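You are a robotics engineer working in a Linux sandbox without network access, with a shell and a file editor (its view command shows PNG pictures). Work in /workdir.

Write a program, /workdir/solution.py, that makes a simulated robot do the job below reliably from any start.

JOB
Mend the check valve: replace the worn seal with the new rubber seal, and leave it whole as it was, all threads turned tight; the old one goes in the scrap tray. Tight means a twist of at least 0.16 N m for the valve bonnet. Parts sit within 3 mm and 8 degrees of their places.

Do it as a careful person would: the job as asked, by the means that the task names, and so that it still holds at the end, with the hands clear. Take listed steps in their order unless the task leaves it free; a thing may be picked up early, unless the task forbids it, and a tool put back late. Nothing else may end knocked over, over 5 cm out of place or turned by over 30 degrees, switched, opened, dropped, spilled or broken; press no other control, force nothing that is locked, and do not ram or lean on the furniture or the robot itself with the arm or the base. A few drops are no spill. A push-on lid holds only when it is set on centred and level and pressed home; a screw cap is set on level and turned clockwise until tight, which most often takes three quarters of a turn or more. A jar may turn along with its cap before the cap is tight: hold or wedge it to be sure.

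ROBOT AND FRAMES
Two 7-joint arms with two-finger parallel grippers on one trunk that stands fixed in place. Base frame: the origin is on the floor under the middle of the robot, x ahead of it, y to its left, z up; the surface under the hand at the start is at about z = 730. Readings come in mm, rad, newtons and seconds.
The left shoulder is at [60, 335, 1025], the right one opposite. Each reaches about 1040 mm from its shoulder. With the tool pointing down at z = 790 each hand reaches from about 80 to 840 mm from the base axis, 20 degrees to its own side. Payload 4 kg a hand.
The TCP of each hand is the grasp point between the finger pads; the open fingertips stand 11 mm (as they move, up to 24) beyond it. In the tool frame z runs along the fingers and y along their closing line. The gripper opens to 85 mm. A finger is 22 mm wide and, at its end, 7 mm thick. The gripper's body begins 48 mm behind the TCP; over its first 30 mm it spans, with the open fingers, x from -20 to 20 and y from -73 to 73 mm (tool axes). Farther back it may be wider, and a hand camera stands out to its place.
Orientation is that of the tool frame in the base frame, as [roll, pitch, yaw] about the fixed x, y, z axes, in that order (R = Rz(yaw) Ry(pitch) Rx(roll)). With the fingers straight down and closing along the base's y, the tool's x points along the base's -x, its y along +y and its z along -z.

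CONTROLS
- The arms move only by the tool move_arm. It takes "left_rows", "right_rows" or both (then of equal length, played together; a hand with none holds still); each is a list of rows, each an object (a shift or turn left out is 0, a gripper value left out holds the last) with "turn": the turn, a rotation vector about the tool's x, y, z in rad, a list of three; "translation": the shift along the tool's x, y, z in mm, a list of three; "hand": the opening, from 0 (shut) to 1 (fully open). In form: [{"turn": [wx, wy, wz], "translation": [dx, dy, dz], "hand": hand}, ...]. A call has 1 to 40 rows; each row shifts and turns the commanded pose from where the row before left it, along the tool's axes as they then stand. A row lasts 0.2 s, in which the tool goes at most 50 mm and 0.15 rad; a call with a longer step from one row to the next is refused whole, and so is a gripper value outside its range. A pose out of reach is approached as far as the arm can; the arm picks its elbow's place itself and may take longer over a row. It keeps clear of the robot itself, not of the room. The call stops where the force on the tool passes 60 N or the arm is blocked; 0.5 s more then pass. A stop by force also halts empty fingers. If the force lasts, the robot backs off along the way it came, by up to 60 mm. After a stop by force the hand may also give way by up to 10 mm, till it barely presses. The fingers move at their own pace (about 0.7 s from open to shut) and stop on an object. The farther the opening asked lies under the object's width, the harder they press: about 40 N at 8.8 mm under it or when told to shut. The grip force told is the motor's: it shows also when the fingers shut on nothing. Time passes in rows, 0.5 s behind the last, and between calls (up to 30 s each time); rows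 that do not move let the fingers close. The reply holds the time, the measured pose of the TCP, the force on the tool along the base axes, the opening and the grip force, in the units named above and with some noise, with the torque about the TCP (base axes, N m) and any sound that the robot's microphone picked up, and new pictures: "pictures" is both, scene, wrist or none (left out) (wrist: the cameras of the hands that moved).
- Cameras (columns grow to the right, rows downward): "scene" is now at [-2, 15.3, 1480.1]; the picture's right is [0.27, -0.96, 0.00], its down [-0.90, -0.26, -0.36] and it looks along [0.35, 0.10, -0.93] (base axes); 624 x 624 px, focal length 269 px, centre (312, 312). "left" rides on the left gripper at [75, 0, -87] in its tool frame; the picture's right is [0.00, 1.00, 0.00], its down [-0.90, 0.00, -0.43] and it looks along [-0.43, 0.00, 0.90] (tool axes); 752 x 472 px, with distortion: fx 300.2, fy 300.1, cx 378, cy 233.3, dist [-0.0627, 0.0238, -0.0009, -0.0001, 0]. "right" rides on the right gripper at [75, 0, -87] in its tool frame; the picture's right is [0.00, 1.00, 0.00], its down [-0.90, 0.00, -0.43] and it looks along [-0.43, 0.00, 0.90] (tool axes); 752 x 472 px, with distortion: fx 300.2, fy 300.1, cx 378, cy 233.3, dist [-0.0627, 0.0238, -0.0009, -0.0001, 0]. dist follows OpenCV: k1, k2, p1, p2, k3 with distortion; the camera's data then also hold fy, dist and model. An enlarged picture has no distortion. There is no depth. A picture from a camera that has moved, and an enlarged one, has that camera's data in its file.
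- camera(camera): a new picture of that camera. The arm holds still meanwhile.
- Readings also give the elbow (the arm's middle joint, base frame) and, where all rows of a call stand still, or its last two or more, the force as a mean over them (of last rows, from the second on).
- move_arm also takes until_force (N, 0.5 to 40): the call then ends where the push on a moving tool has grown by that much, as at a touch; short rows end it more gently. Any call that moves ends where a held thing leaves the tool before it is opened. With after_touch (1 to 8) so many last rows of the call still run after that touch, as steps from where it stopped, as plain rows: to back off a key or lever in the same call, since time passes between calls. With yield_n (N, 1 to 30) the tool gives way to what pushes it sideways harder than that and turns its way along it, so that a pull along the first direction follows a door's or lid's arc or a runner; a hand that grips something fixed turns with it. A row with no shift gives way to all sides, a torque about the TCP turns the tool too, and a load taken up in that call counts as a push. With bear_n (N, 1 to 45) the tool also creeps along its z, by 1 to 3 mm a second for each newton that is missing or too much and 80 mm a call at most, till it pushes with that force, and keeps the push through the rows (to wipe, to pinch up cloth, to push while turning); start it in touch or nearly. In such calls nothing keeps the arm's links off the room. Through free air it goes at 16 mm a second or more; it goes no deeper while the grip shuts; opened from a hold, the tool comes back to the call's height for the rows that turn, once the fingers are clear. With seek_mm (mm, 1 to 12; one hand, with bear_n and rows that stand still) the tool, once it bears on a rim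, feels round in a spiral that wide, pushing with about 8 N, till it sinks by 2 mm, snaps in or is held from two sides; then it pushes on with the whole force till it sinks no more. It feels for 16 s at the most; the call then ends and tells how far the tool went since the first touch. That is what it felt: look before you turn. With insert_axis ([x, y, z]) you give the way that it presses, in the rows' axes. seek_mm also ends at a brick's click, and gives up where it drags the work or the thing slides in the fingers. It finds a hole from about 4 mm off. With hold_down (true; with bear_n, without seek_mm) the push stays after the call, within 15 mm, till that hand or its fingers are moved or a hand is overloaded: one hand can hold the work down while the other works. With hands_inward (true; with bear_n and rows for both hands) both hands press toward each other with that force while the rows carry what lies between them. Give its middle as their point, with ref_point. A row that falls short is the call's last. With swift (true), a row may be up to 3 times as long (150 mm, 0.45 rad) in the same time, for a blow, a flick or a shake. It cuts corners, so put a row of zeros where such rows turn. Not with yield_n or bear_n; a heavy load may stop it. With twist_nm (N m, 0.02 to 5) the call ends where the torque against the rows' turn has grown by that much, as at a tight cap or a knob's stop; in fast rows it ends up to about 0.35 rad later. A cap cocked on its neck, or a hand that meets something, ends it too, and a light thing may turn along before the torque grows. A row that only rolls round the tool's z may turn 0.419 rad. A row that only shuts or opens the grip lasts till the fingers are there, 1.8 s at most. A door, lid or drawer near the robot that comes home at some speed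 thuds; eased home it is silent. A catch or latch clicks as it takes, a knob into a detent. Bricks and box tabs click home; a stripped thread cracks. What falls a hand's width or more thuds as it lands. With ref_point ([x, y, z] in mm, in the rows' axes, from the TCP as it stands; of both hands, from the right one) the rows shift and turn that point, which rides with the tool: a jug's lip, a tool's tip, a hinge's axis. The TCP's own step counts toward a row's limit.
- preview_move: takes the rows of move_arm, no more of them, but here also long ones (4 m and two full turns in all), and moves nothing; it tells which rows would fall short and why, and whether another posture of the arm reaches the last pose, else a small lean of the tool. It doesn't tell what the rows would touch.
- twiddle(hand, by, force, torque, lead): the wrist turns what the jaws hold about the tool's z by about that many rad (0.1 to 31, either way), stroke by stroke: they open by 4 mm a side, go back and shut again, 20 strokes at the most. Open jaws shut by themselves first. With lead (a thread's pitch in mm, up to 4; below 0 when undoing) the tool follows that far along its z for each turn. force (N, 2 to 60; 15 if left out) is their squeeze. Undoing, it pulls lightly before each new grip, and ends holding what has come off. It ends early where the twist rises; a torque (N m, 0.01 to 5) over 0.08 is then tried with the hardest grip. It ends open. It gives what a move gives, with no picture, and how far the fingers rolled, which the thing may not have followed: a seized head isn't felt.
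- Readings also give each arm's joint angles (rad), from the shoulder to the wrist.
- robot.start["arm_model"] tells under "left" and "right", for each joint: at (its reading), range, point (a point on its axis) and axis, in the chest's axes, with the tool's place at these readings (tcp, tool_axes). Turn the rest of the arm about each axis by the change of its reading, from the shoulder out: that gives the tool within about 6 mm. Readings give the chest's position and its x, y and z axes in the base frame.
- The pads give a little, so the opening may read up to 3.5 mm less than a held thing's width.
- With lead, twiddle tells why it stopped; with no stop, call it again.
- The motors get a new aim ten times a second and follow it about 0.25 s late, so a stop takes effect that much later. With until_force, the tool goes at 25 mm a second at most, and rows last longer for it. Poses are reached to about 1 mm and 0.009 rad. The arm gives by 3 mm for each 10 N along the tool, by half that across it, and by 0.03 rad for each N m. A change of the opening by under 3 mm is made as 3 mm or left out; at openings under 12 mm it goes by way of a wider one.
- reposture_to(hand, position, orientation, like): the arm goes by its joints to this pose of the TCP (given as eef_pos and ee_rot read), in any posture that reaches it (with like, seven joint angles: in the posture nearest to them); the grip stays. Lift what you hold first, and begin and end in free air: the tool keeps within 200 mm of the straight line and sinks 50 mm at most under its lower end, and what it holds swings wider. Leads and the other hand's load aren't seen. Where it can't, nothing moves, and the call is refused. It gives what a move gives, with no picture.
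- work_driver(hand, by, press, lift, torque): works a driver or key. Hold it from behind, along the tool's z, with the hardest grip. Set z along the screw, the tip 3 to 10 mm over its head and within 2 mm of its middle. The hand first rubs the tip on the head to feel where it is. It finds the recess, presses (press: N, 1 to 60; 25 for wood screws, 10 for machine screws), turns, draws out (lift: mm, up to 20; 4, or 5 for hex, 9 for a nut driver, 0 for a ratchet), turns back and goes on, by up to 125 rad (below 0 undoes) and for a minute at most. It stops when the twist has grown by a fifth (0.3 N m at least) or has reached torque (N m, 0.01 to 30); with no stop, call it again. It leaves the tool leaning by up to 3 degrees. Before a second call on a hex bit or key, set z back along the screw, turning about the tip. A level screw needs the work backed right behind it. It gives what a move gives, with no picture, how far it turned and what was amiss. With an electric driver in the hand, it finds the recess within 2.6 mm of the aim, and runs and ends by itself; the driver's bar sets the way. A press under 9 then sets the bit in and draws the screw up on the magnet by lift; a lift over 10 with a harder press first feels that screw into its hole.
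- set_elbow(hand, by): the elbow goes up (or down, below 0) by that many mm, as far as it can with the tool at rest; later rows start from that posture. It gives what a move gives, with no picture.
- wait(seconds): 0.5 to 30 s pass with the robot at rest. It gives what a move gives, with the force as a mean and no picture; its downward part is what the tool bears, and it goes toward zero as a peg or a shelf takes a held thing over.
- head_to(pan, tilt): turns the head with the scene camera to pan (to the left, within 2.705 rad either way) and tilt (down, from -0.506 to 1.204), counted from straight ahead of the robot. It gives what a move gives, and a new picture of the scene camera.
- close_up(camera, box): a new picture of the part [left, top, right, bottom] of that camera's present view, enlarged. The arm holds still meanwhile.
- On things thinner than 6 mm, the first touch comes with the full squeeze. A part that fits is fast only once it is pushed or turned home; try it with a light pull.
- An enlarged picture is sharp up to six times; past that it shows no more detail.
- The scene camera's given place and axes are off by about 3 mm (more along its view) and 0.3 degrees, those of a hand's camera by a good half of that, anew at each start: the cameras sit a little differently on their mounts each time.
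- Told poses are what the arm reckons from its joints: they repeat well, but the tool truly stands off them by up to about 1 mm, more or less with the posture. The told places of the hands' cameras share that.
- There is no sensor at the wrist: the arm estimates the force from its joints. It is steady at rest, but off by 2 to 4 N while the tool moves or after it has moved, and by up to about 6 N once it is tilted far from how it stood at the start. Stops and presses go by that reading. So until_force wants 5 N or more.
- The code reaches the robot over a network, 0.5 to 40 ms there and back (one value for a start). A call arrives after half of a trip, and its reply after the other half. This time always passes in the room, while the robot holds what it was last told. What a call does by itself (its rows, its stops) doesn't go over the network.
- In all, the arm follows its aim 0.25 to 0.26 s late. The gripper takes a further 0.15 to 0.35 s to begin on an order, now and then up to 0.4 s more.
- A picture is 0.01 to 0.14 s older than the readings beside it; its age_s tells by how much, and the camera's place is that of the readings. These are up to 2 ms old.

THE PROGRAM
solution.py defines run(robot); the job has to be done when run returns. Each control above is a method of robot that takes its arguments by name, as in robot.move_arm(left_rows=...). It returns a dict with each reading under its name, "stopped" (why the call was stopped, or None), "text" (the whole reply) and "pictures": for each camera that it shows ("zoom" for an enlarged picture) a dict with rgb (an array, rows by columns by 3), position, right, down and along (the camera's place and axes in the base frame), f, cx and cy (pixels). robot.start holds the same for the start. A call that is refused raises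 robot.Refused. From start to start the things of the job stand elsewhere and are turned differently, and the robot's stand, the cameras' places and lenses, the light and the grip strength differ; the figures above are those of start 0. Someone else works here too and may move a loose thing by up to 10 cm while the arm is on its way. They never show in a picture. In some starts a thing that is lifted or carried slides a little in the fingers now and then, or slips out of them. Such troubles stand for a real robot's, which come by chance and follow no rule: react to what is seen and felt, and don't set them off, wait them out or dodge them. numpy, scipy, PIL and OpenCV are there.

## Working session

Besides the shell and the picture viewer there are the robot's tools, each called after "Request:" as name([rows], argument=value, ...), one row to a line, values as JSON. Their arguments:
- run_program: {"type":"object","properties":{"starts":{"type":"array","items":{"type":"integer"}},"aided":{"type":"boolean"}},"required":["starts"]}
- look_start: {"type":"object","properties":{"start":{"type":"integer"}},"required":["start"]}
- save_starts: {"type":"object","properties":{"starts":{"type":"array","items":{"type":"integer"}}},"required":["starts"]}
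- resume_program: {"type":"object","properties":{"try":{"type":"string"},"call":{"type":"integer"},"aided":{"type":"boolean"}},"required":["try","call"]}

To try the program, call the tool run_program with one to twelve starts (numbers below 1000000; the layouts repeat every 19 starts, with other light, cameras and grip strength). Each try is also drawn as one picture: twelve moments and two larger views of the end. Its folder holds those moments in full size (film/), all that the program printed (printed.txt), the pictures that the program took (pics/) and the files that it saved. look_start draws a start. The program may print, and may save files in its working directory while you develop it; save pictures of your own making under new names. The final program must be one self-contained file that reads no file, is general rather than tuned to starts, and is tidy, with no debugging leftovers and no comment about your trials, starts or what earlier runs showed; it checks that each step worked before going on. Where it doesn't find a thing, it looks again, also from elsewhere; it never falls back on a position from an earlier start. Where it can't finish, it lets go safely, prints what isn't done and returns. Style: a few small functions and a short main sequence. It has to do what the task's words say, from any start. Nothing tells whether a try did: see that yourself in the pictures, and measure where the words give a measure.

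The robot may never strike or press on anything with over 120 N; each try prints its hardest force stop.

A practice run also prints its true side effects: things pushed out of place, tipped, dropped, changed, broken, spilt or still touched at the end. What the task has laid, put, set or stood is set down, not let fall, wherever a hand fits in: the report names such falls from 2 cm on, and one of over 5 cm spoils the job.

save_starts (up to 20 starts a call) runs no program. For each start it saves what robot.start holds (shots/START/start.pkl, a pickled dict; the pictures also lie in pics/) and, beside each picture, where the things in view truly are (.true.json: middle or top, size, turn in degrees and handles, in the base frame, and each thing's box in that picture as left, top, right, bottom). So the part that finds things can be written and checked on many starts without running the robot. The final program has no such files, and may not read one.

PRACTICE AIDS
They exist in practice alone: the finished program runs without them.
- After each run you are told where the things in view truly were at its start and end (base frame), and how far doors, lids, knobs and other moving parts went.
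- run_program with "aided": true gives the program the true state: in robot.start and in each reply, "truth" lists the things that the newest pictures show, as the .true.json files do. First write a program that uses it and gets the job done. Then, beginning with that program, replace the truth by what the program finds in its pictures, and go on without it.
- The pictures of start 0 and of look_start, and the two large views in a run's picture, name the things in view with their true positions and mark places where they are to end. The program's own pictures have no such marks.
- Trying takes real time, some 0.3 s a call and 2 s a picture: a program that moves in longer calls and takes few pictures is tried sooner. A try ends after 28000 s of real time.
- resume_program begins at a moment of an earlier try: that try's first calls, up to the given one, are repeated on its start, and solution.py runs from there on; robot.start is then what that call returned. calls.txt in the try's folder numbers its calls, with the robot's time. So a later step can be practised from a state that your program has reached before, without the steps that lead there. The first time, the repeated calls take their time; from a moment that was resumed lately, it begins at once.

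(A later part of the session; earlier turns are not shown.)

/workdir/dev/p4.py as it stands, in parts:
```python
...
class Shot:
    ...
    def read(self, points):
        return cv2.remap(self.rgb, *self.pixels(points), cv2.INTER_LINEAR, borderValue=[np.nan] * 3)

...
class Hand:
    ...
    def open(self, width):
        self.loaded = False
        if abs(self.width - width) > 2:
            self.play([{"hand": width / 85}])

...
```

```bash
cd /workdir && cat dev/p4.py
```

```text
"""Replaces the worn seal of the check valve, with the right hand and its camera.

Lengths are in mm in the base frame. A part's place is its "foot", the middle of its underside.
"""
from collections import namedtuple

import cv2
import numpy as np
from scipy.spatial.transform import Rotation

TABLE, TRAY_FLOOR, TRAVEL = 730.0, 734.0, 912.0
TIGHT, LOOSE, LEAD = 786.0, 793.0, 2.3  # the bonnet's foot at both ends of its thread, and its rise for each turn
STROKE = 4 * np.pi / 3
LOOKOUTS = np.array([[430.0, -50, 1080], [330, -50, 1080], [430, -260, 1080], [430, 110, 1080], [520, -50, 1080]])
ASIDE = np.array([300.0, 540.0, 1120.0])
POSTURE = [0.3, 0.4, -0.5, 1.45, 0.2, 1.35, 2.3]  # leaves the right shoulder and wrist room to turn
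SHOULDERS = {"left": np.array([60.0, 335.0, 1025.0]), "right": np.array([60.0, -335.0, 1025.0])}
UPRIGHT_REACH = 680.0
TABLE_COLOUR = np.array([126.0, 164.0, 139.0])
UP = np.array([0.0, 0.0, 1.0])
CELL = 2.0
GRID = np.stack(np.meshgrid(np.arange(120, 760, CELL), np.arange(-560, 480, CELL), 0.0, indexing="ij"), -1)[:, :, 0]

# walls: (radius, below 0 for a bore; lower edge; upper edge; sides) of the outlines that are fitted.
# bands: (colour, inner radius, outer radius, height) of the rings of colour that are searched for.
# seat, hover, clear: its foot's height in the valve, for the last look above it, and to pass over it.
# opening, squeeze: what the jaws are asked for, to go round it and to hold it.
# grip, look: the TCP's height over its foot, to hold it and to see it. slide: how far it can slide and still be held.
Part = namedtuple("Part", "name walls bands seat hover clear opening squeeze grip look slide", defaults=[None] * 8)
RING = ((21.0, 0.9, 8.1, 60),)
HEXAGON = ((21.35, 81, 81, 6), (-16.4, 81, 81, 60))
BRASS_TOP = (("brass", 17, 21, 81), ("not brass", 35, 43, 81))
NEW = Part("new seal", RING, (("red", 16, 20, 9), ("not red", 0, 9, 5), ("not red", 27, 32, 5)),
           seat=798, hover=812, clear=850, opening=56, squeeze=27, grip=24.5, look=76, slide=10)
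WORN = Part("worn seal", RING, (("grey", 16, 20, 9), ("not grey", 0, 9, 5), ("not grey", 27, 32, 5)),
            seat=798, clear=849, opening=56, squeeze=24, grip=24, look=76, slide=10)
DISC = Part("disc", ((19.0, 0.6, 8.4, 60),),
            (("grey", 13, 18, 9), ("grey", 0, 11, 37), ("table", 23, 30, 5), ("not grey", 23, 30, 5)),
            seat=807, hover=844, clear=852, opening=52, squeeze=28, grip=24.5, look=76, slide=10)
BONNET = Part("bonnet", HEXAGON, BRASS_TOP + (("not table", 0, 27, 0), ("table", 34, 42, 0)),
              seat=LOOSE, hover=870, clear=874, opening=85, squeeze=45, grip=45, look=120, slide=26)
VALVE = Part("valve", HEXAGON, BRASS_TOP + (("grey", 34, 43, -48), ("table", 49, 57, -56)))
TRAY = Part("scrap tray", (), (("yellow", 0, 60, 15), ("not yellow", 88, 96, 15)))
FALLEN = Part("fallen bonnet", (), (("brass", 0, 26, 29), ("not brass", 54, 62, 29)))
PROFILE = ((29.0, 40.5, -20.0), (23.5, -20.0, -40.5))  # the bonnet's radius from and to, from its middle to its foot


class Setback(Exception):
    """A step did not turn out as it should."""


def at(place, z):
    return np.array([place[0], place[1], z], float)


def apart(a, b):
    return np.linalg.norm((a - b)[..., :2], axis=-1)


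def heading(angle):
    return np.stack([np.cos(angle), np.sin(angle), 0 * angle], -1)


# ---------------------------------------------------------------- seeing

class Shot:
    """A picture that is read at points of the base frame."""

    def __init__(self, picture, shift, gains):
        self.picture, self.eye = picture, np.asarray(picture["position"]) + shift
        self.rgb = cv2.GaussianBlur(np.float32(np.minimum(picture["rgb"] * gains, 255)), (0, 0), 0.8)

    def pixels(self, points):
        camera, ray = self.picture, points - self.eye
        depth = np.maximum(ray @ camera["along"], 1.0)
        x, y = ray @ camera["right"] / depth, ray @ camera["down"] / depth
        k1, k2, p1, p2, k3 = camera.get("dist", np.zeros(5))
        r2 = x * x + y * y
        gain = 1 + r2 * (k1 + r2 * (k2 + r2 * k3))
        u = camera["cx"] + camera["f"] * (x * gain + 2 * p1 * x * y + p2 * (r2 + 2 * x * x))
        v = camera["cy"] + camera.get("fy", camera["f"]) * (y * gain + p1 * (r2 + 2 * y * y) + 2 * p2 * x * y)
        return np.float32(u), np.float32(v)

    def read(self, points):
        return cv2.remap(self.rgb, *self.pixels(points), cv2.INTER_LINEAR, borderValue=[np.nan] * 3)

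    def shows(self, colour, points):
        r, g, b = np.moveaxis(self.read(points), -1, 0)
        total = r + g + b + 10
        red, yellow = (r - g) / total, (g - b) / total
        mask = {"table": (red < -0.012) & (yellow - red > 0.035) & (yellow < 0.11) & (total > 130),
                "red": (red > 0.2) & (yellow < 0.1),
                "brass": (yellow > 0.09) & (red < 1.35 * yellow),
                "yellow": (yellow > 0.16) & (red > -0.03) & (red < 0.28),
                "grey": (red > -0.025) & (red < 0.08) & (abs(yellow) < 0.1)}[colour.split()[-1]]
        return ~mask if colour.startswith("not") else mask

    def share(self, band, foot):
        colour, inner, outer, height = band
        ring = np.linspace(inner, outer, 5)[:, None, None] * heading(np.arange(0, 2 * np.pi, 0.1))
        return self.shows(colour, foot + UP * height + ring).mean()

    def contrast(self, points, across):
        a, b = np.log(self.read(points + across) + 25), np.log(self.read(points - across) + 25)
        return np.nan_to_num(np.linalg.norm(a - b, axis=-1))


def white_balance(shot):
    """The gains that give the green table top its usual colour."""
    rgb = shot.read(GRID + UP * TABLE).reshape(-1, 3)
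    gains = TABLE_COLOUR / np.median(rgb[rgb[:, 1] > rgb[:, 0] + 8], 0)
    return gains / gains.min()


def guesses(shot, part, z, last=None):
    """The few places at height z whose colours are most like the part's; those near its last place are preferred."""
    score = np.ones(GRID.shape[:2]) if last is None else np.clip(1.6 - apart(GRID, last) / 200, 0.6, 1)
    for colour, inner, outer, height in part.bands:
        span = np.arange(-(outer // CELL), outer // CELL + 1) * CELL
        band = np.float32(abs(np.hypot(span, span[:, None]) - (inner + outer) / 2) <= (outer - inner) / 2)
        score *= cv2.filter2D(np.float32(shot.shows(colour, GRID + UP * (z + height))), -1, band / band.sum())
    for _ in range(4):
        if score.max() < (0.15 if part.walls else 0.5):
            return
        near = apart(GRID, GRID.reshape(-1, 3)[score.argmax()]) < 35
        yield at(GRID[near & (score > 0.9 * score.max())].mean(0), z)
        score[near] = 0


def outline(part, foot, turn, eye):
    """Points and outward normals of the part's silhouette."""
    angle = (np.arange(60) + 0.5) * np.pi / 30
    points, normals = [], []
    for radius, low, high, sides in part.walls:
        flat = np.round(angle * 3 / np.pi) * np.pi / 3 if sides == 6 else angle
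        rim = foot + heading(angle + turn) * (abs(radius) / np.cos(angle - flat))[:, None]
        normals.append(np.sign(radius) * heading(flat + turn))
        points.append(rim + UP * np.where(((eye - rim) * normals[-1]).sum(1) > 0, low, high)[:, None])
    return np.concatenate(points), np.concatenate(normals)


def slide_outline(shot, part, foot, reach):
    """The foot within reach, and the turn, at which the outline meets the most edges."""
    span = np.arange(-reach, reach + 0.1, 0.7)
    shifts = np.stack(np.meshgrid(span, span, 0.0), -1).reshape(-1, 1, 3)
    trials = []
    for turn in np.arange(0, np.pi / 3, 0.13) if part.walls is HEXAGON else [0.0]:
        points, normals = outline(part, foot, turn, shot.eye)
        score = np.tanh(shot.contrast(points + shifts, 0.7 * normals) / 0.3).mean(1)
        trials.append((score.max(), turn, score.argmax()))
    _, turn, best = max(trials)
    return foot + shifts[best, 0], turn


def fit_outline(shot, part, foot, reach):
    """The foot in all three axes from the edges near the outline, and the share of the outline that agrees."""
    foot, turn = slide_outline(shot, part, foot, reach)
    for window in (1.5, 1.5, 1.2, 0.8, 0.6, 0.6):
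        points, normals = outline(part, foot, turn, shot.eye)
        steps = np.linspace(-window, window, 41)
        strength = shot.contrast(points[:, None] + steps[:, None] * normals[:, None], 0.2 * normals[:, None])
        edge, ray = steps[strength.argmax(1)], points - shot.eye
        seen = (strength.max(1) > 0.06) & (abs(edge) < window)
        model = np.c_[normals[:, :2], -(normals * ray).sum(1) / ray[:, 2], np.cross(points - foot, normals)[:, 2] / 20]
        change = np.zeros(4)
        for scale in (window, window / 2, 0.2, 0.2):
            weighted = model.T * seen / (1 + ((edge - model @ change) / scale) ** 2) ** 2
            change = np.linalg.solve(weighted @ model + 0.005 * np.eye(4), weighted @ edge)
        foot, turn = foot + change[:3], turn + change[3] / 20
    return foot, np.mean(seen & (abs(edge - model @ change) < 0.3))


def fit_fallen(shot, guess):
    """How well a bonnet on its side matches near the guess, the heading of its foot, and its middle."""
    span, around = np.arange(-95.0, 96.0), np.arange(0, 2 * np.pi, 0.3)[:, None]
    middle = at(guess, TABLE + PROFILE[0][0])
    patch = middle + np.stack(np.meshgrid(span, span, 0.0), -1)[:, :, 0]
    seen, eye, trials = np.float32(shot.shows("not table", patch)), shot.eye - middle, []
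    for angle in np.arange(0, 2 * np.pi, 0.05):
        shape = np.zeros((141, 141), np.uint8)
        for radius, *ends in PROFILE:
            rim = radius * (np.cos(around) * UP + np.sin(around) * heading(angle + np.pi / 2))
            rays = np.concatenate([rim + end * heading(angle) - eye for end in ends])
            cv2.fillConvexPoly(shape, cv2.convexHull(np.int32(eye[:2] - rays[:, :2] * eye[2] / rays[:, 2:] + 70.5)), 1)
        border = cv2.dilate(shape, np.ones((9, 9))) - shape
        score = cv2.matchTemplate(seen, np.float32(shape / shape.sum() - border / border.sum()), cv2.TM_CCORR)
        _, match, _, (x, y) = cv2.minMaxLoc(score)
        trials.append((match, angle, patch[y + 70, x + 70]))
    return max(trials)


def coils(shot, foot):
    """How striped the picture is where the spring should stand on the disc."""
    toward = np.arctan2(*(shot.eye - foot)[1::-1]) + np.linspace(-1, 1, 21)
    wall = foot + 11 * heading(toward) + UP * np.arange(12, 35, 0.5)[:, None, None]
    return np.mean(shot.contrast(wall, UP * 0.7) > 0.25)


def room(shot, ignore=False):
    """For each cell of GRID, how far it is to the next thing that is not seen as bare table."""
    bare = cv2.medianBlur(np.uint8(shot.shows("table", GRID + UP * TABLE) | ignore), 3)
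    return cv2.distanceTransform(bare, cv2.DIST_L2, 5) * CELL


def free_spot(free, near, wanted):
    """A place on the table, within easy reach and close to near, with about the wanted room round it."""
    usable = (free > 55) & (GRID[..., 0] > 270) & (apart(GRID, SHOULDERS["right"]) < UPRIGHT_REACH)
    if not usable.any():
        raise Setback("no free piece of table is in view")
    merit = np.where(usable, np.minimum(free, wanted) - 0.15 * apart(GRID, near), -np.inf)
    return at(GRID.reshape(-1, 3)[merit.argmax()], TABLE)


# ---------------------------------------------------------------- moving

class Hand:
    """One arm. With the fingers down, yaw 0 closes them along y; a pitch leans the hand away from its camera."""

    def __init__(self, robot, side):
        self.robot, self.side, self.yaw, self.loaded = robot, side, 0.0, False
        self.aim, self.axes = np.zeros(3), np.eye(3)
        self.camera_shift, self.gains = np.zeros(3), np.ones(3)
        self.note(robot.start)

    def note(self, reply, trust=1.0):
        """Takes in the readings and draws the tracked commanded pose toward them."""
        self.pos = np.array(reply[self.side + "_eef_pos"], float)
        self.rot = Rotation.from_euler("xyz", reply[self.side + "_ee_rot"]).as_matrix()
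        self.width, self.force = reply[self.side + "_width"], reply[self.side + "_finger_force"]
        self.aim = self.aim + trust * (self.pos - self.aim)
        lag = Rotation.from_matrix(self.axes.T @ self.rot).as_rotvec()
        self.axes = self.axes @ Rotation.from_rotvec(trust * lag).as_matrix()
        yaw = np.arctan2(-self.rot[1, 0] - self.rot[0, 1], self.rot[1, 1] - self.rot[0, 0])
        self.yaw += (yaw - self.yaw + np.pi) % (2 * np.pi) - np.pi
        return reply["stopped"] or ""

    def play(self, rows, **options):
        reply = self.robot.move_arm(**{self.side + "_rows": rows}, **options)
        for row in rows:
            self.aim = self.aim + self.axes @ row.get("translation", np.zeros(3))
            self.axes = self.axes @ Rotation.from_rotvec(row.get("turn", np.zeros(3))).as_matrix()
        return self.note(reply, 1.0 if reply["stopped"] or "bear_n" in options else 0.0 if options else 0.2)

    def rows_to(self, point, yaw, pitch, step):
        """A straight path; beyond the upright hand's reach the fingers lean outward."""
        shoulder = SHOULDERS[self.side]
        lean = max(0.0, 1 - UPRIGHT_REACH / apart(point, shoulder)) * np.cross(point - shoulder, UP) / 310
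        axes = (Rotation.from_rotvec(lean) * Rotation.from_euler("yz", [np.pi + pitch, yaw])).as_matrix()
        turn, shift = Rotation.from_matrix(self.axes.T @ axes).as_rotvec(), self.axes.T @ (point - self.aim)
        count = int(np.ceil(max(np.linalg.norm(shift) / step, np.linalg.norm(turn) / 0.14, 1)))
        return [{"translation": Rotation.from_rotvec(-turn * i / count).apply(shift / count).tolist(),
                 "turn": (turn / count).tolist()} for i in range(count)]

    def go(self, point, yaw=None, pitch=0.0, step=40.0, touch=None):
        """Moves the TCP to the point. With touch (N) it may stop on the way, and tells whether it did."""
        yaw = self.yaw if yaw is None else yaw
        while abs(yaw - self.yaw) > 1.2:
            self.roll(np.clip(yaw - self.yaw, -STROKE, STROKE))
        for _ in range(4):
            rows = self.rows_to(point, yaw, pitch, step)
            stop = self.play(rows[:40], **({"until_force": touch} if touch else {}))
            self.check_load()
            if "left the tool" in stop or (len(rows) > 40 and not stop):
                continue
            short = bool(stop) or np.linalg.norm(self.pos - point) > 3.5
            if touch or not short:
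                return short
            if stop:
                break
            self.aim = self.pos
        raise Setback("the hand was held up on its way")

    def roll(self, by, lead=0.0, **options):
        """Turns anticlockwise about the fingers' axis, rising by lead for each turn."""
        count = int(np.ceil(abs(by) / 0.41))
        self.yaw += by / 2
        row = {"turn": [0, 0, -by / count], "translation": [0, 0, -lead * by / count / (2 * np.pi)]}
        return self.play([row] * count, **options)

    def open(self, width):
        self.loaded = False
        if abs(self.width - width) > 2:
            self.play([{"hand": width / 85}])

    def hold(self, width):
        self.play([{"hand": width / 85}])
        self.loaded = True
        self.check_load()

    def check_load(self):
        if self.loaded and self.force < 2:
            self.play([{}] * 3)
            self.loaded = self.force >= 2
            if not self.loaded:
                raise Setback("the fingers are empty")

    def look(self):
        picture = self.robot.camera(camera=self.side)["pictures"][self.side]
        return Shot(picture, self.rot @ self.camera_shift, self.gains)

    def look_closely(self, point, radius):
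        x, y, z = self.rot.T @ (point - self.pos) - [75, 0, -87]
        scale = 300 / max(0.903 * z - 0.43 * x, 1.0)
        half = np.clip(radius * scale, 40, 230)
        u = np.clip(378 + scale * y, half, 752 - half)
        v = np.clip(233 - scale * (0.903 * x + 0.43 * z), half, 472 - half)
        reply = self.robot.close_up(camera=self.side, box=[int(u - half), int(v - half), int(u + half), int(v + half)])
        return Shot(reply["pictures"]["zoom"], self.rot @ self.camera_shift, self.gains)


# ---------------------------------------------------------------- the job

class Job:
    def __init__(self, robot):
        self.robot, self.hand, self.idle = robot, Hand(robot, "right"), Hand(robot, "left")
        self.axis, self.places, self.screwed_on = None, {}, True

    def in_valve(self, foot):
        return self.axis is not None and apart(foot, self.axis) < 20 and foot[2] > TIGHT - 10

    def measure(self, part, guess, reach=8):
        """The part's foot from a close-up of the guess, or None where it is not there."""
        shot = self.hand.look_closely(guess + UP * part.walls[0][2], 30 + reach)
        foot, agreement = max((fit_outline(shot, part, guess, r) for r in (1.4, reach)), key=lambda fit: fit[1])
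        there = agreement > 0.45 and shot.share(part.bands[0], foot) > 0.35 and abs(foot[2] - guess[2]) < 12
        return foot if there else None

    def sight(self, part):
        """The part's foot from the present view, or None."""
        last = self.places.get(part)
        foot = self.measure(part, last) if last is not None and part.walls else None
        if foot is None:
            for guess in guesses(self.hand.look(), part, TIGHT if part is VALVE else TABLE, last):
                foot = self.measure(part, guess, 20) if part.walls else guess
                if foot is not None:
                    break
        return foot

    def find(self, part):
        """Looks for the part where it was last known to be, and then from the lookouts."""
        views = [(at(self.places[part], TRAVEL), yaw) for yaw in (0.0, -1.2) if part in self.places]
        for view, yaw in views + [(view, 0.0) for view in LOOKOUTS]:
            self.hand.go(view, yaw)
            foot = self.sight(part)
            if foot is not None:
                self.places[part] = foot
                return foot
            if part is BONNET and self.stand_up():
                raise Setback("the bonnet had fallen over")
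        raise Setback(f"the {part.name} is not to be seen")

    def get_ready(self):
        """Moves the left hand aside, brings the right arm into its working posture and adapts to the light."""
        self.idle.go(ASIDE, 0.0)
        self.hand.note(self.robot.reposture_to(hand="right", position=LOOKOUTS[0].tolist(),
                                               orientation=[np.pi, 0, np.pi], like=POSTURE))
        self.hand.gains = white_balance(self.hand.look())

    def survey(self):
        """Finds the valve's axis from three sides, which also shows how far off the camera's told place is."""
        hand, feet, turns = self.hand, [], []
        guess = self.find(VALVE)
        for yaw in (0.0, -STROKE / 2, -STROKE):
            hand.go(at(guess, TRAVEL), yaw)
            feet.append(self.measure(VALVE, at(guess, TIGHT), 10))
            turns.append(hand.rot)
        if any(foot is None for foot in feet):
            raise Setback("the bonnet is not seen from all sides")
        axis = at(np.mean(feet, 0), TIGHT)
        shifts = np.array([turn.T @ (axis - foot) for foot, turn in zip(feet, turns)])
        if shifts.std(0).max() > 1.5:
            raise Setback("the views of the bonnet disagree")
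        self.axis, hand.camera_shift = axis, shifts.mean(0)
        self.places.update({part: at(axis, part.seat) for part in (BONNET, DISC, WORN)})

    def unscrew(self):
        """Turns the bonnet anticlockwise till a light pull lifts it."""
        hand, z = self.hand, TIGHT + BONNET.grip
        for stroke in range(9):
            hand.open(72)
            hand.go(at(self.axis, z), -STROKE)
            hand.hold(BONNET.squeeze)
            hand.roll(STROKE, lead=LEAD)
            z = min(z + LEAD * STROKE / (2 * np.pi), LOOSE + BONNET.grip)
            if stroke >= 4 and not hand.go(at(self.axis, z + 9), step=4, touch=12):
                self.screwed_on = False
                return
        hand.open(72)
        raise Setback("the bonnet does not come off")

    def stand_up(self):
        """If the bonnet is seen on its side, stands it on a free piece of the table. Tells whether it did."""
        hand, shot, lean = self.hand, self.hand.look(), 0.35
        fits = [fit_fallen(shot, guess) for guess in guesses(shot, FALLEN, TABLE, self.places[BONNET])]
        match, angle, middle = max(fits, key=lambda fit: fit[0], default=(0, 0, None))
        if match < 0.78:
            return False
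        hand.go(at(middle, LOOKOUTS[0][2]), 0.0)
        spot = free_spot(room(hand.look(), ignore=apart(GRID, middle) < 60), middle, 110)
        hand.go(at(middle, TRAVEL))
        _, angle, middle = fit_fallen(hand.look(), middle)
        hand.go(at(middle, TRAVEL), (angle + 4.7) % (2 * np.pi) - 4.7)
        hand.go(middle + UP * 75, pitch=-lean)
        if hand.go(middle, pitch=-lean, step=5, touch=12) and hand.pos[2] > middle[2] + 12:
            raise Setback("the fingers met something beside the bonnet")
        hand.hold(BONNET.squeeze)
        hand.go(at(middle, TRAVEL), pitch=-lean, step=25)
        hand.go(at(spot, TRAVEL), step=25)
        hand.go(at(spot, TRAVEL), -np.pi / 2)
        hand.go(spot + UP * 75, pitch=np.pi / 2 - lean, step=25)
        hand.go(spot + UP * 33, pitch=np.pi / 2 - lean, step=4, touch=8)
        hand.open(BONNET.opening)
        hand.go(at(spot, TRAVEL), pitch=np.pi / 2 - lean, step=25)
        return True

    def grasp_yaw(self, part, foot):
        """The yaw that leaves most room round the fingers, the gripper's body and its camera."""
        free = room(self.hand.look(), ignore=apart(GRID, foot) < part.opening / 2 + 2)
        tall = [self.axis] + [self.places[other] for other in (BONNET, DISC) if other is not part]

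        def merit(yaw):
            side, front = heading(np.array([yaw + np.pi / 2, yaw + np.pi]))
            fingers = [foot + sign * side * (part.opening / 2 + out) + front * along
                       for sign in (-1, 1) for out in (4, 14) for along in (-11, 0, 11)]
            cells = np.round((np.array(fingers) - GRID[0, 0])[:, :2] / CELL).astype(int)
            body = foot + np.array([side * 40, side * 73, side * -40, side * -73, front * 50, front * 85])
            gaps = [free[tuple(cells.T)].min()] + [apart(body, thing).min() - 45 for thing in tall]
            return min(12, *gaps) - 2 * abs(yaw)
        return max(np.arange(-1.6, 1.01, 0.2), key=merit)

    def take(self, part):
        hand = self.hand
        hand.open(part.opening)
        foot = self.find(part)
        if not self.in_valve(foot):
            hand.go(at(foot, TRAVEL))
            hand.go(at(foot, TRAVEL), self.grasp_yaw(part, foot))
        hand.go(foot + UP * part.look)
        foot = self.measure(part, foot)
        if foot is None:
            raise Setback(f"the {part.name} has moved")
        floor = next((z for z in (TABLE, TRAY_FLOOR, part.seat) if abs(z - foot[2]) < 2.5), foot[2])
        hand.go(at(foot, hand.aim[2]))
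        if hand.go(at(foot, floor + part.grip), step=5, touch=12) and hand.pos[2] > floor + part.grip + 4:
            raise Setback(f"the fingers met something beside the {part.name}")
        hand.hold(part.squeeze)

    def carry(self, part, place):
        """Lifts the part high enough to pass over the valve and brings it over the place."""
        hand, height = self.hand, part.clear + part.grip
        hand.go(at(hand.aim, height), step=12 if self.in_valve(hand.pos) else 25)
        hand.go(at(place, height), 0.0, step=25)

    def let_go(self, part, foot, opening, reach):
        """Opens the fingers and rises. Gives the part's foot as it is then seen, or None."""
        hand = self.hand
        hand.open(opening)
        hand.go(foot + UP * part.look)
        foot = self.measure(part, foot, reach)
        hand.go(at(hand.aim, TRAVEL))
        return foot

    def set_down(self, part, foot, opening):
        """Carries the part over the place, lowers it till it rests there and lets go."""
        hand = self.hand
        self.carry(part, foot)
        hand.go(foot + UP * (part.grip + 32), step=25)
        hand.go(foot + UP * (part.grip - 1), step=4, touch=8)
        if hand.pos[2] > foot[2] + part.grip + part.slide + 4:
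            raise Setback(f"something is in the way under the {part.name}")
        foot = self.let_go(part, foot, opening, 12)
        if foot is None:
            raise Setback(f"the {part.name} does not stand where it was set")
        self.places[part] = foot

    def park(self, part):
        """Sets the part on a free piece of the table near the valve."""
        self.carry(part, self.axis - [70, 0, 0])
        self.set_down(part, free_spot(room(self.hand.look()), self.axis, 80), part.opening)

    def scrap(self, part):
        self.carry(part, self.places[TRAY])
        tray = self.sight(TRAY)
        self.places[TRAY] = self.find(TRAY) if tray is None else tray
        self.set_down(part, at(self.places[TRAY], TRAY_FLOOR), 48)
        if self.hand.look().share(("yellow", 26, 30, 5), self.places[part]) < 0.5:
            raise Setback("the worn seal is not in the tray")

    def hold_offset(self, part):
        """From the held part's foot to the TCP, as the camera sees it: the part may have slid in the fingers."""
        for slid in range(0, part.slide, 10):
            foot = self.measure(part, self.hand.pos - UP * (part.grip + slid))
            if foot is not None:
                return self.hand.pos - foot
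        return UP * part.grip

    def fit(self, part):
        """Centres the part over the valve, lowers it home and checks how it sits."""
        hand, home = self.hand, at(self.axis, part.seat)
        self.carry(part, home)
        hand.go(at(home, part.hover + part.grip), step=5, touch=10)
        target = home + self.hold_offset(part)
        hand.go(at(target, hand.aim[2]))
        hand.go(at(target, part.seat + part.grip - 6), step=4, touch=10)
        if hand.pos[2] > target[2] + 12:
            raise Setback(f"the {part.name} does not go down")
        foot = self.let_go(part, home, part.opening, 3)
        if foot is None or apart(foot, home) > 2.5 or foot[2] > part.seat + 3:
            raise Setback(f"the {part.name} does not sit right")
        self.places[part] = home

    def check_spring(self):
        """The spring travels on the disc; it has to be there before the valve is closed."""
        foot = self.find(DISC)
        if not self.in_valve(foot) or coils(self.hand.look_closely(foot + UP * 23, 30), foot) < 0.2:
            raise Setback("the spring is not on the disc")

    def screw_on(self, part):
        """Sets the bonnet on, runs it down its thread, tightens it and checks its height."""
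        self.fit(part)
        hand, z, self.screwed_on = self.hand, LOOSE + part.grip - 1, True
        for stroke in range(4):
            hand.open(72)
            hand.go(at(self.axis, z), 0.0)
            hand.hold(part.squeeze)
            z -= LEAD * STROKE / (2 * np.pi)
            if hand.roll(-STROKE, twist_nm=0.35, **({"lead": LEAD} if stroke else {"bear_n": 6})):
                break
        hand.open(72)
        hand.go(at(self.axis, TIGHT + part.grip + 1), -1.5)
        stop = hand.note(self.robot.twiddle(hand="right", by=6.0, force=40, torque=0.38, lead=LEAD))
        foot = self.let_go(part, self.axis, part.opening, 3)
        if "torque asked for" not in stop or foot is None or foot[2] > TIGHT + 1.5:
            raise Setback("the bonnet is not tight")

    def move(self, part, put):
        """Takes the part, unless it is held already, and puts it away. After a setback it is left for a fresh grip."""
        hand = self.hand
        try:
            if self.screwed_on:
                self.unscrew()
            elif not hand.loaded:
                self.take(part)
            put(part)
        except Setback:
            if not hand.loaded:
                if hand.pos[2] < LOOKOUTS[0][2] - 50:
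                    self.places[part] = at(hand.pos, part.seat if self.in_valve(hand.pos) else TABLE)
                hand.go(at(hand.pos, max(hand.pos[2], TRAVEL)), step=20)
            elif put != self.park:
                self.move(part, self.park)
            raise

    def withdraw(self):
        """Lowers whatever is still held till it rests, lets it go and takes the hand clear."""
        hand = self.hand
        if hand.loaded:
            hand.go(at(hand.aim, TABLE + WORN.grip), step=5, touch=8)
            hand.open(min(hand.width + 14, 85))
        hand.go(at(hand.pos, max(hand.pos[2], TRAVEL)))
        hand.go(LOOKOUTS[0], 0.0)


def insist(robot, step, *arguments):
    """Tries a step till it works, eight times at most."""
    for _ in range(8):
        try:
            step(*arguments)
            return True
        except (Setback, robot.Refused) as setback:
            print("Setback:", setback)
    return False


def run(robot):
    job = Job(robot)
    steps = [("get the arms ready", job.get_ready),
             ("find the new seal", job.find, NEW),
             ("find the scrap tray", job.find, TRAY),
             ("find the valve", job.survey),
             ("take the bonnet off", job.move, BONNET, job.park),
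             ("set the disc and its spring aside", job.move, DISC, job.park),
             ("put the worn seal in the scrap tray", job.move, WORN, job.scrap),
             ("fit the new seal", job.move, NEW, job.fit),
             ("put the disc back", job.move, DISC, job.fit),
             ("put the spring back", job.check_spring),
             ("screw the bonnet on tight", job.move, BONNET, job.screw_on)]
    while steps and insist(robot, *steps[0][1:]):
        steps.pop(0)
    insist(robot, job.withdraw)
    print("Not done: " + "; ".join(step[0] for step in steps) if steps else "The valve is mended.")
```

```bash
cd /workdir && cat dev/spy4.py && cat dev/t_stand.py && ls && ls dev && cat dev/ctx.sh
```

```text
import builtins as _b, json as _json
_LOG = []
def print(*a):
    _LOG.append(" ".join(str(x) for x in a))
    if not _LOG[-1].startswith(("  ", "==")): _b.print("t%.0f" % SPY.t, *a)

class Spy:
    """Development only: logs every call and what truly moved."""
    def __init__(self, robot):
        self._r, self.start, self.Refused = robot, robot.start, robot.Refused
        self.T, self.n, self.shown, self.t = {}, 0, {}, 0
    def __getattr__(self, name):
        f = getattr(self._r, name)
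        def call(**kw):
            r = f(**kw); self.n += 1; self.t = r.get("time", self.t)
            if name == "preview_move": return r
            opts = {k: v for k, v in kw.items() if not k.endswith("rows") and k not in ("camera", "hand", "like", "box")}
            line = "  [%d] %s %s" % (self.n, name.replace("move_arm", "mv"), opts or "")
            if "right_eef_pos" in r and name not in ("camera", "close_up"):
                yaw = (r["right_ee_rot"][2]) % (2 * np.pi) - np.pi
                line += " t%.1f p%s yaw%.2f F%s Tz%.2f w%.1f/%.1f j7 %.2f" % (r["time"], r["right_eef_pos"], yaw, r["right_force"], r["right_wrist_torque"][2], r["right_width"], r["right_finger_force"], r["right_joint angles"][6])
                if abs(r["right_ee_rot"][1]) > 0.25: line += " q%s rot%s" % (np.round(r["right_joint angles"], 2), r["right_ee_rot"])
            extra = [l for l in r["text"].split("\n") if not l.startswith(("left", "right", "time", "chest", "head"))]
            print(line, " | ".join(extra)[:230].replace("the commanded pose", "cp") if name not in ("camera", "close_up") else "")
            for t in r.get("truth", []) or []:
                self.T[t["name"]] = t
                if "centre" not in t or not any(k in t["name"] for k in ("seal", "valve", "tray")): continue
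                key = (tuple(t["centre"]), t["tilt"], t["yaw"] if "bonnet" in t["name"] else 0)
                if self.shown.get(t["name"]) != key:
                    self.shown[t["name"]] = key
                    rel = ""
                    if "right_eef_pos" in r:
                        d = np.array(t["centre"]) - r["right_eef_pos"]
                        if np.linalg.norm(d) < 45: rel = "rel %s" % d.round(1)
                    print("        ~", t["name"], t["centre"], "yaw", t["yaw"], "tilt", t["tilt"], t["foot_top_z"], rel)
            return r
        return call

_fits = []
_fit = fit_outline
def fit_outline(shot, part, foot, reach):
    f, q = _fit(shot, part, foot, reach)
    _fits.append((q, len(_fits), f))
    if len(_fits) == 2:
        bq, _, bf = max(_fits, key=lambda t: t[0]); _fits.clear()
        print("      > fit", part.name, "guess [%.1f %.1f %.1f] -> [%.1f %.1f %.1f]" % (*foot, *bf), "q%.2f col%.2f" % (bq, shot.share(part.bands[0], bf)))
    return f, q

_coils, _fallen = coils, fit_fallen
def coils(shot, foot):
    c = _coils(shot, foot); print("      > coils %.2f" % c); return c
def fit_fallen(shot, guess):
    r = _fallen(shot, guess); print("      > fallen", guess.round(), "%.2f %.2f" % r[:2], r[2].round()); return r

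_insist = insist
def insist(robot, step, *arguments):
    print("==", step.__name__, *[getattr(a, "name", getattr(a, "__name__", "")) for a in arguments])
    return _insist(robot, step, *arguments)

_run = run
def run(robot):
    global SPY
    SPY = Spy(robot)
    try:
        _run(SPY)
    finally:
        open("log.txt", "w").write("\n".join(_LOG) + "\n")


def run(robot):
    job = Job(robot)
    job.axis, job.screwed_on = np.array([510.4, -50.0, TIGHT]), False
    job.places = {BONNET: np.array([407., -132, 730]), DISC: at(job.axis, 807)}
    job.hand.go(LOOKOUTS[0], 0.0)
    job.hand.gains = white_balance(job.hand.look())
    job.hand.camera_shift = np.array(SHIFT)
    insist(robot, job.check_spring)
    insist(robot, job.move, BONNET, job.screw_on)
    insist(robot, job.withdraw)
__pycache__
dev
pics
runs
shots
solution.py
start0
cam.py
col2.py
col3.py
ctx.sh
data.py
data2.py
e1.py
e10.py
e11.py
e12.py
e13.py
e14.py
e2.py
e3.py
e4.py
e5.py
e6.py
e7.py
e8.py
e9.py
endure.py
ev3.py
lib0.py
lib1.py
ly.py
masks.py
p1.py
p2.py
p3.py
p4.py
sheet.py
sp.py
spy.py
spy2.py
spy4.py
t_stand.py
v.py
#!/bin/bash
# ctx.sh run pattern before after
grep -B${3:-8} -A${4:-0} -m${5:-9} "$2" runs/$1/log.txt | sed -E 's/ j7 \S+//; s/ Tz\S+//; s/stopped in row ([0-9]+) \(right hand\): /STOP\1 /; s/the force on the tool changed by as much as was asked.*/touch/; s/; cp is now the measured one//' | cut -c1-170
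```

```bash
cd /workdir && sed -i 's/np.array(SHIFT)/np.array([0, 0, 2.0])/' dev/t_stand.py && cat dev/p4.py dev/t_stand.py dev/spy4.py > solution.py && python3 -c "import ast;ast.parse(open('solution.py').read())" && ls runs | tail -30 && sed -n 160,175p runs/026_start100/calls.txt | cut -c1-150
```

```text
021_start107
021_start108
021_start109
021_start110
021_start111
022_start102
026_start100
026_start102
026_start105
026_start200
026_start201
026_start202
026_start203
026_start204
026_start205
026_start211
026_start26
026_start92
027_start100
027_start105
027_start110
027_start203
027_start211
027_start220
027_start221
027_start222
027_start223
027_start224
027_start225
027_start226
160 210.0 s close_up
161 210.9 s move_arm
162 210.9 s camera
163 211.7 s move_arm
164 212.8 s move_arm
165 212.8 s close_up
166 213.8 s move_arm
167 217.5 s move_arm
168 218.9 s move_arm
169 220.7 s move_arm
170 221.8 s move_arm
171 222.6 s move_arm
172 224.1 s move_arm
173 224.9 s move_arm
174 224.9 s close_up
175 225.1 s camera
```

Request:
resume_program(try="026_start100", call=171, aided=true)

```text
start 100: the program ran to its end; ended at 381 s after 105 calls; force stops 0; side effects: none; picture: runs/028_start100/film.png
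truly, at the start (base frame, mm): rubber seal middle [518.0, -149.0, 734.0], turned -77.0 degrees; valve spring middle [510.0, -50.0, 830.0], turned -90.0 degrees; valve bonnet middle [510.0, -50.0, 827.0], turned -90.0 degrees; scrap top [500.0, 150.0, 734.0], turned -90.0 degrees; scrap tray middle [500.0, 150.0, 744.0], turned -90.0 degrees; check valve leaflet middle [741.0, 0.0, 863.0], turned -89.0 degrees
truly, at the end (base frame, mm): rubber seal middle [511.0, -49.0, 802.0], turned -45.0 degrees; valve spring middle [510.0, -50.0, 830.0], turned -62.0 degrees; valve bonnet middle [510.0, -50.0, 827.0], turned 56.0 degrees; worn seal middle [502.0, 149.0, 738.0], turned -90.0 degrees; scrap top [500.0, 150.0, 734.0], turned -90.0 degrees; scrap tray middle [500.0, 150.0, 744.0], turned -90.0 degrees; check valve leaflet middle [741.0, 0.0, 863.0], turned -89.0 degrees
t248 Setback: the fingers are empty
t281 Setback: the bonnet had fallen over
```

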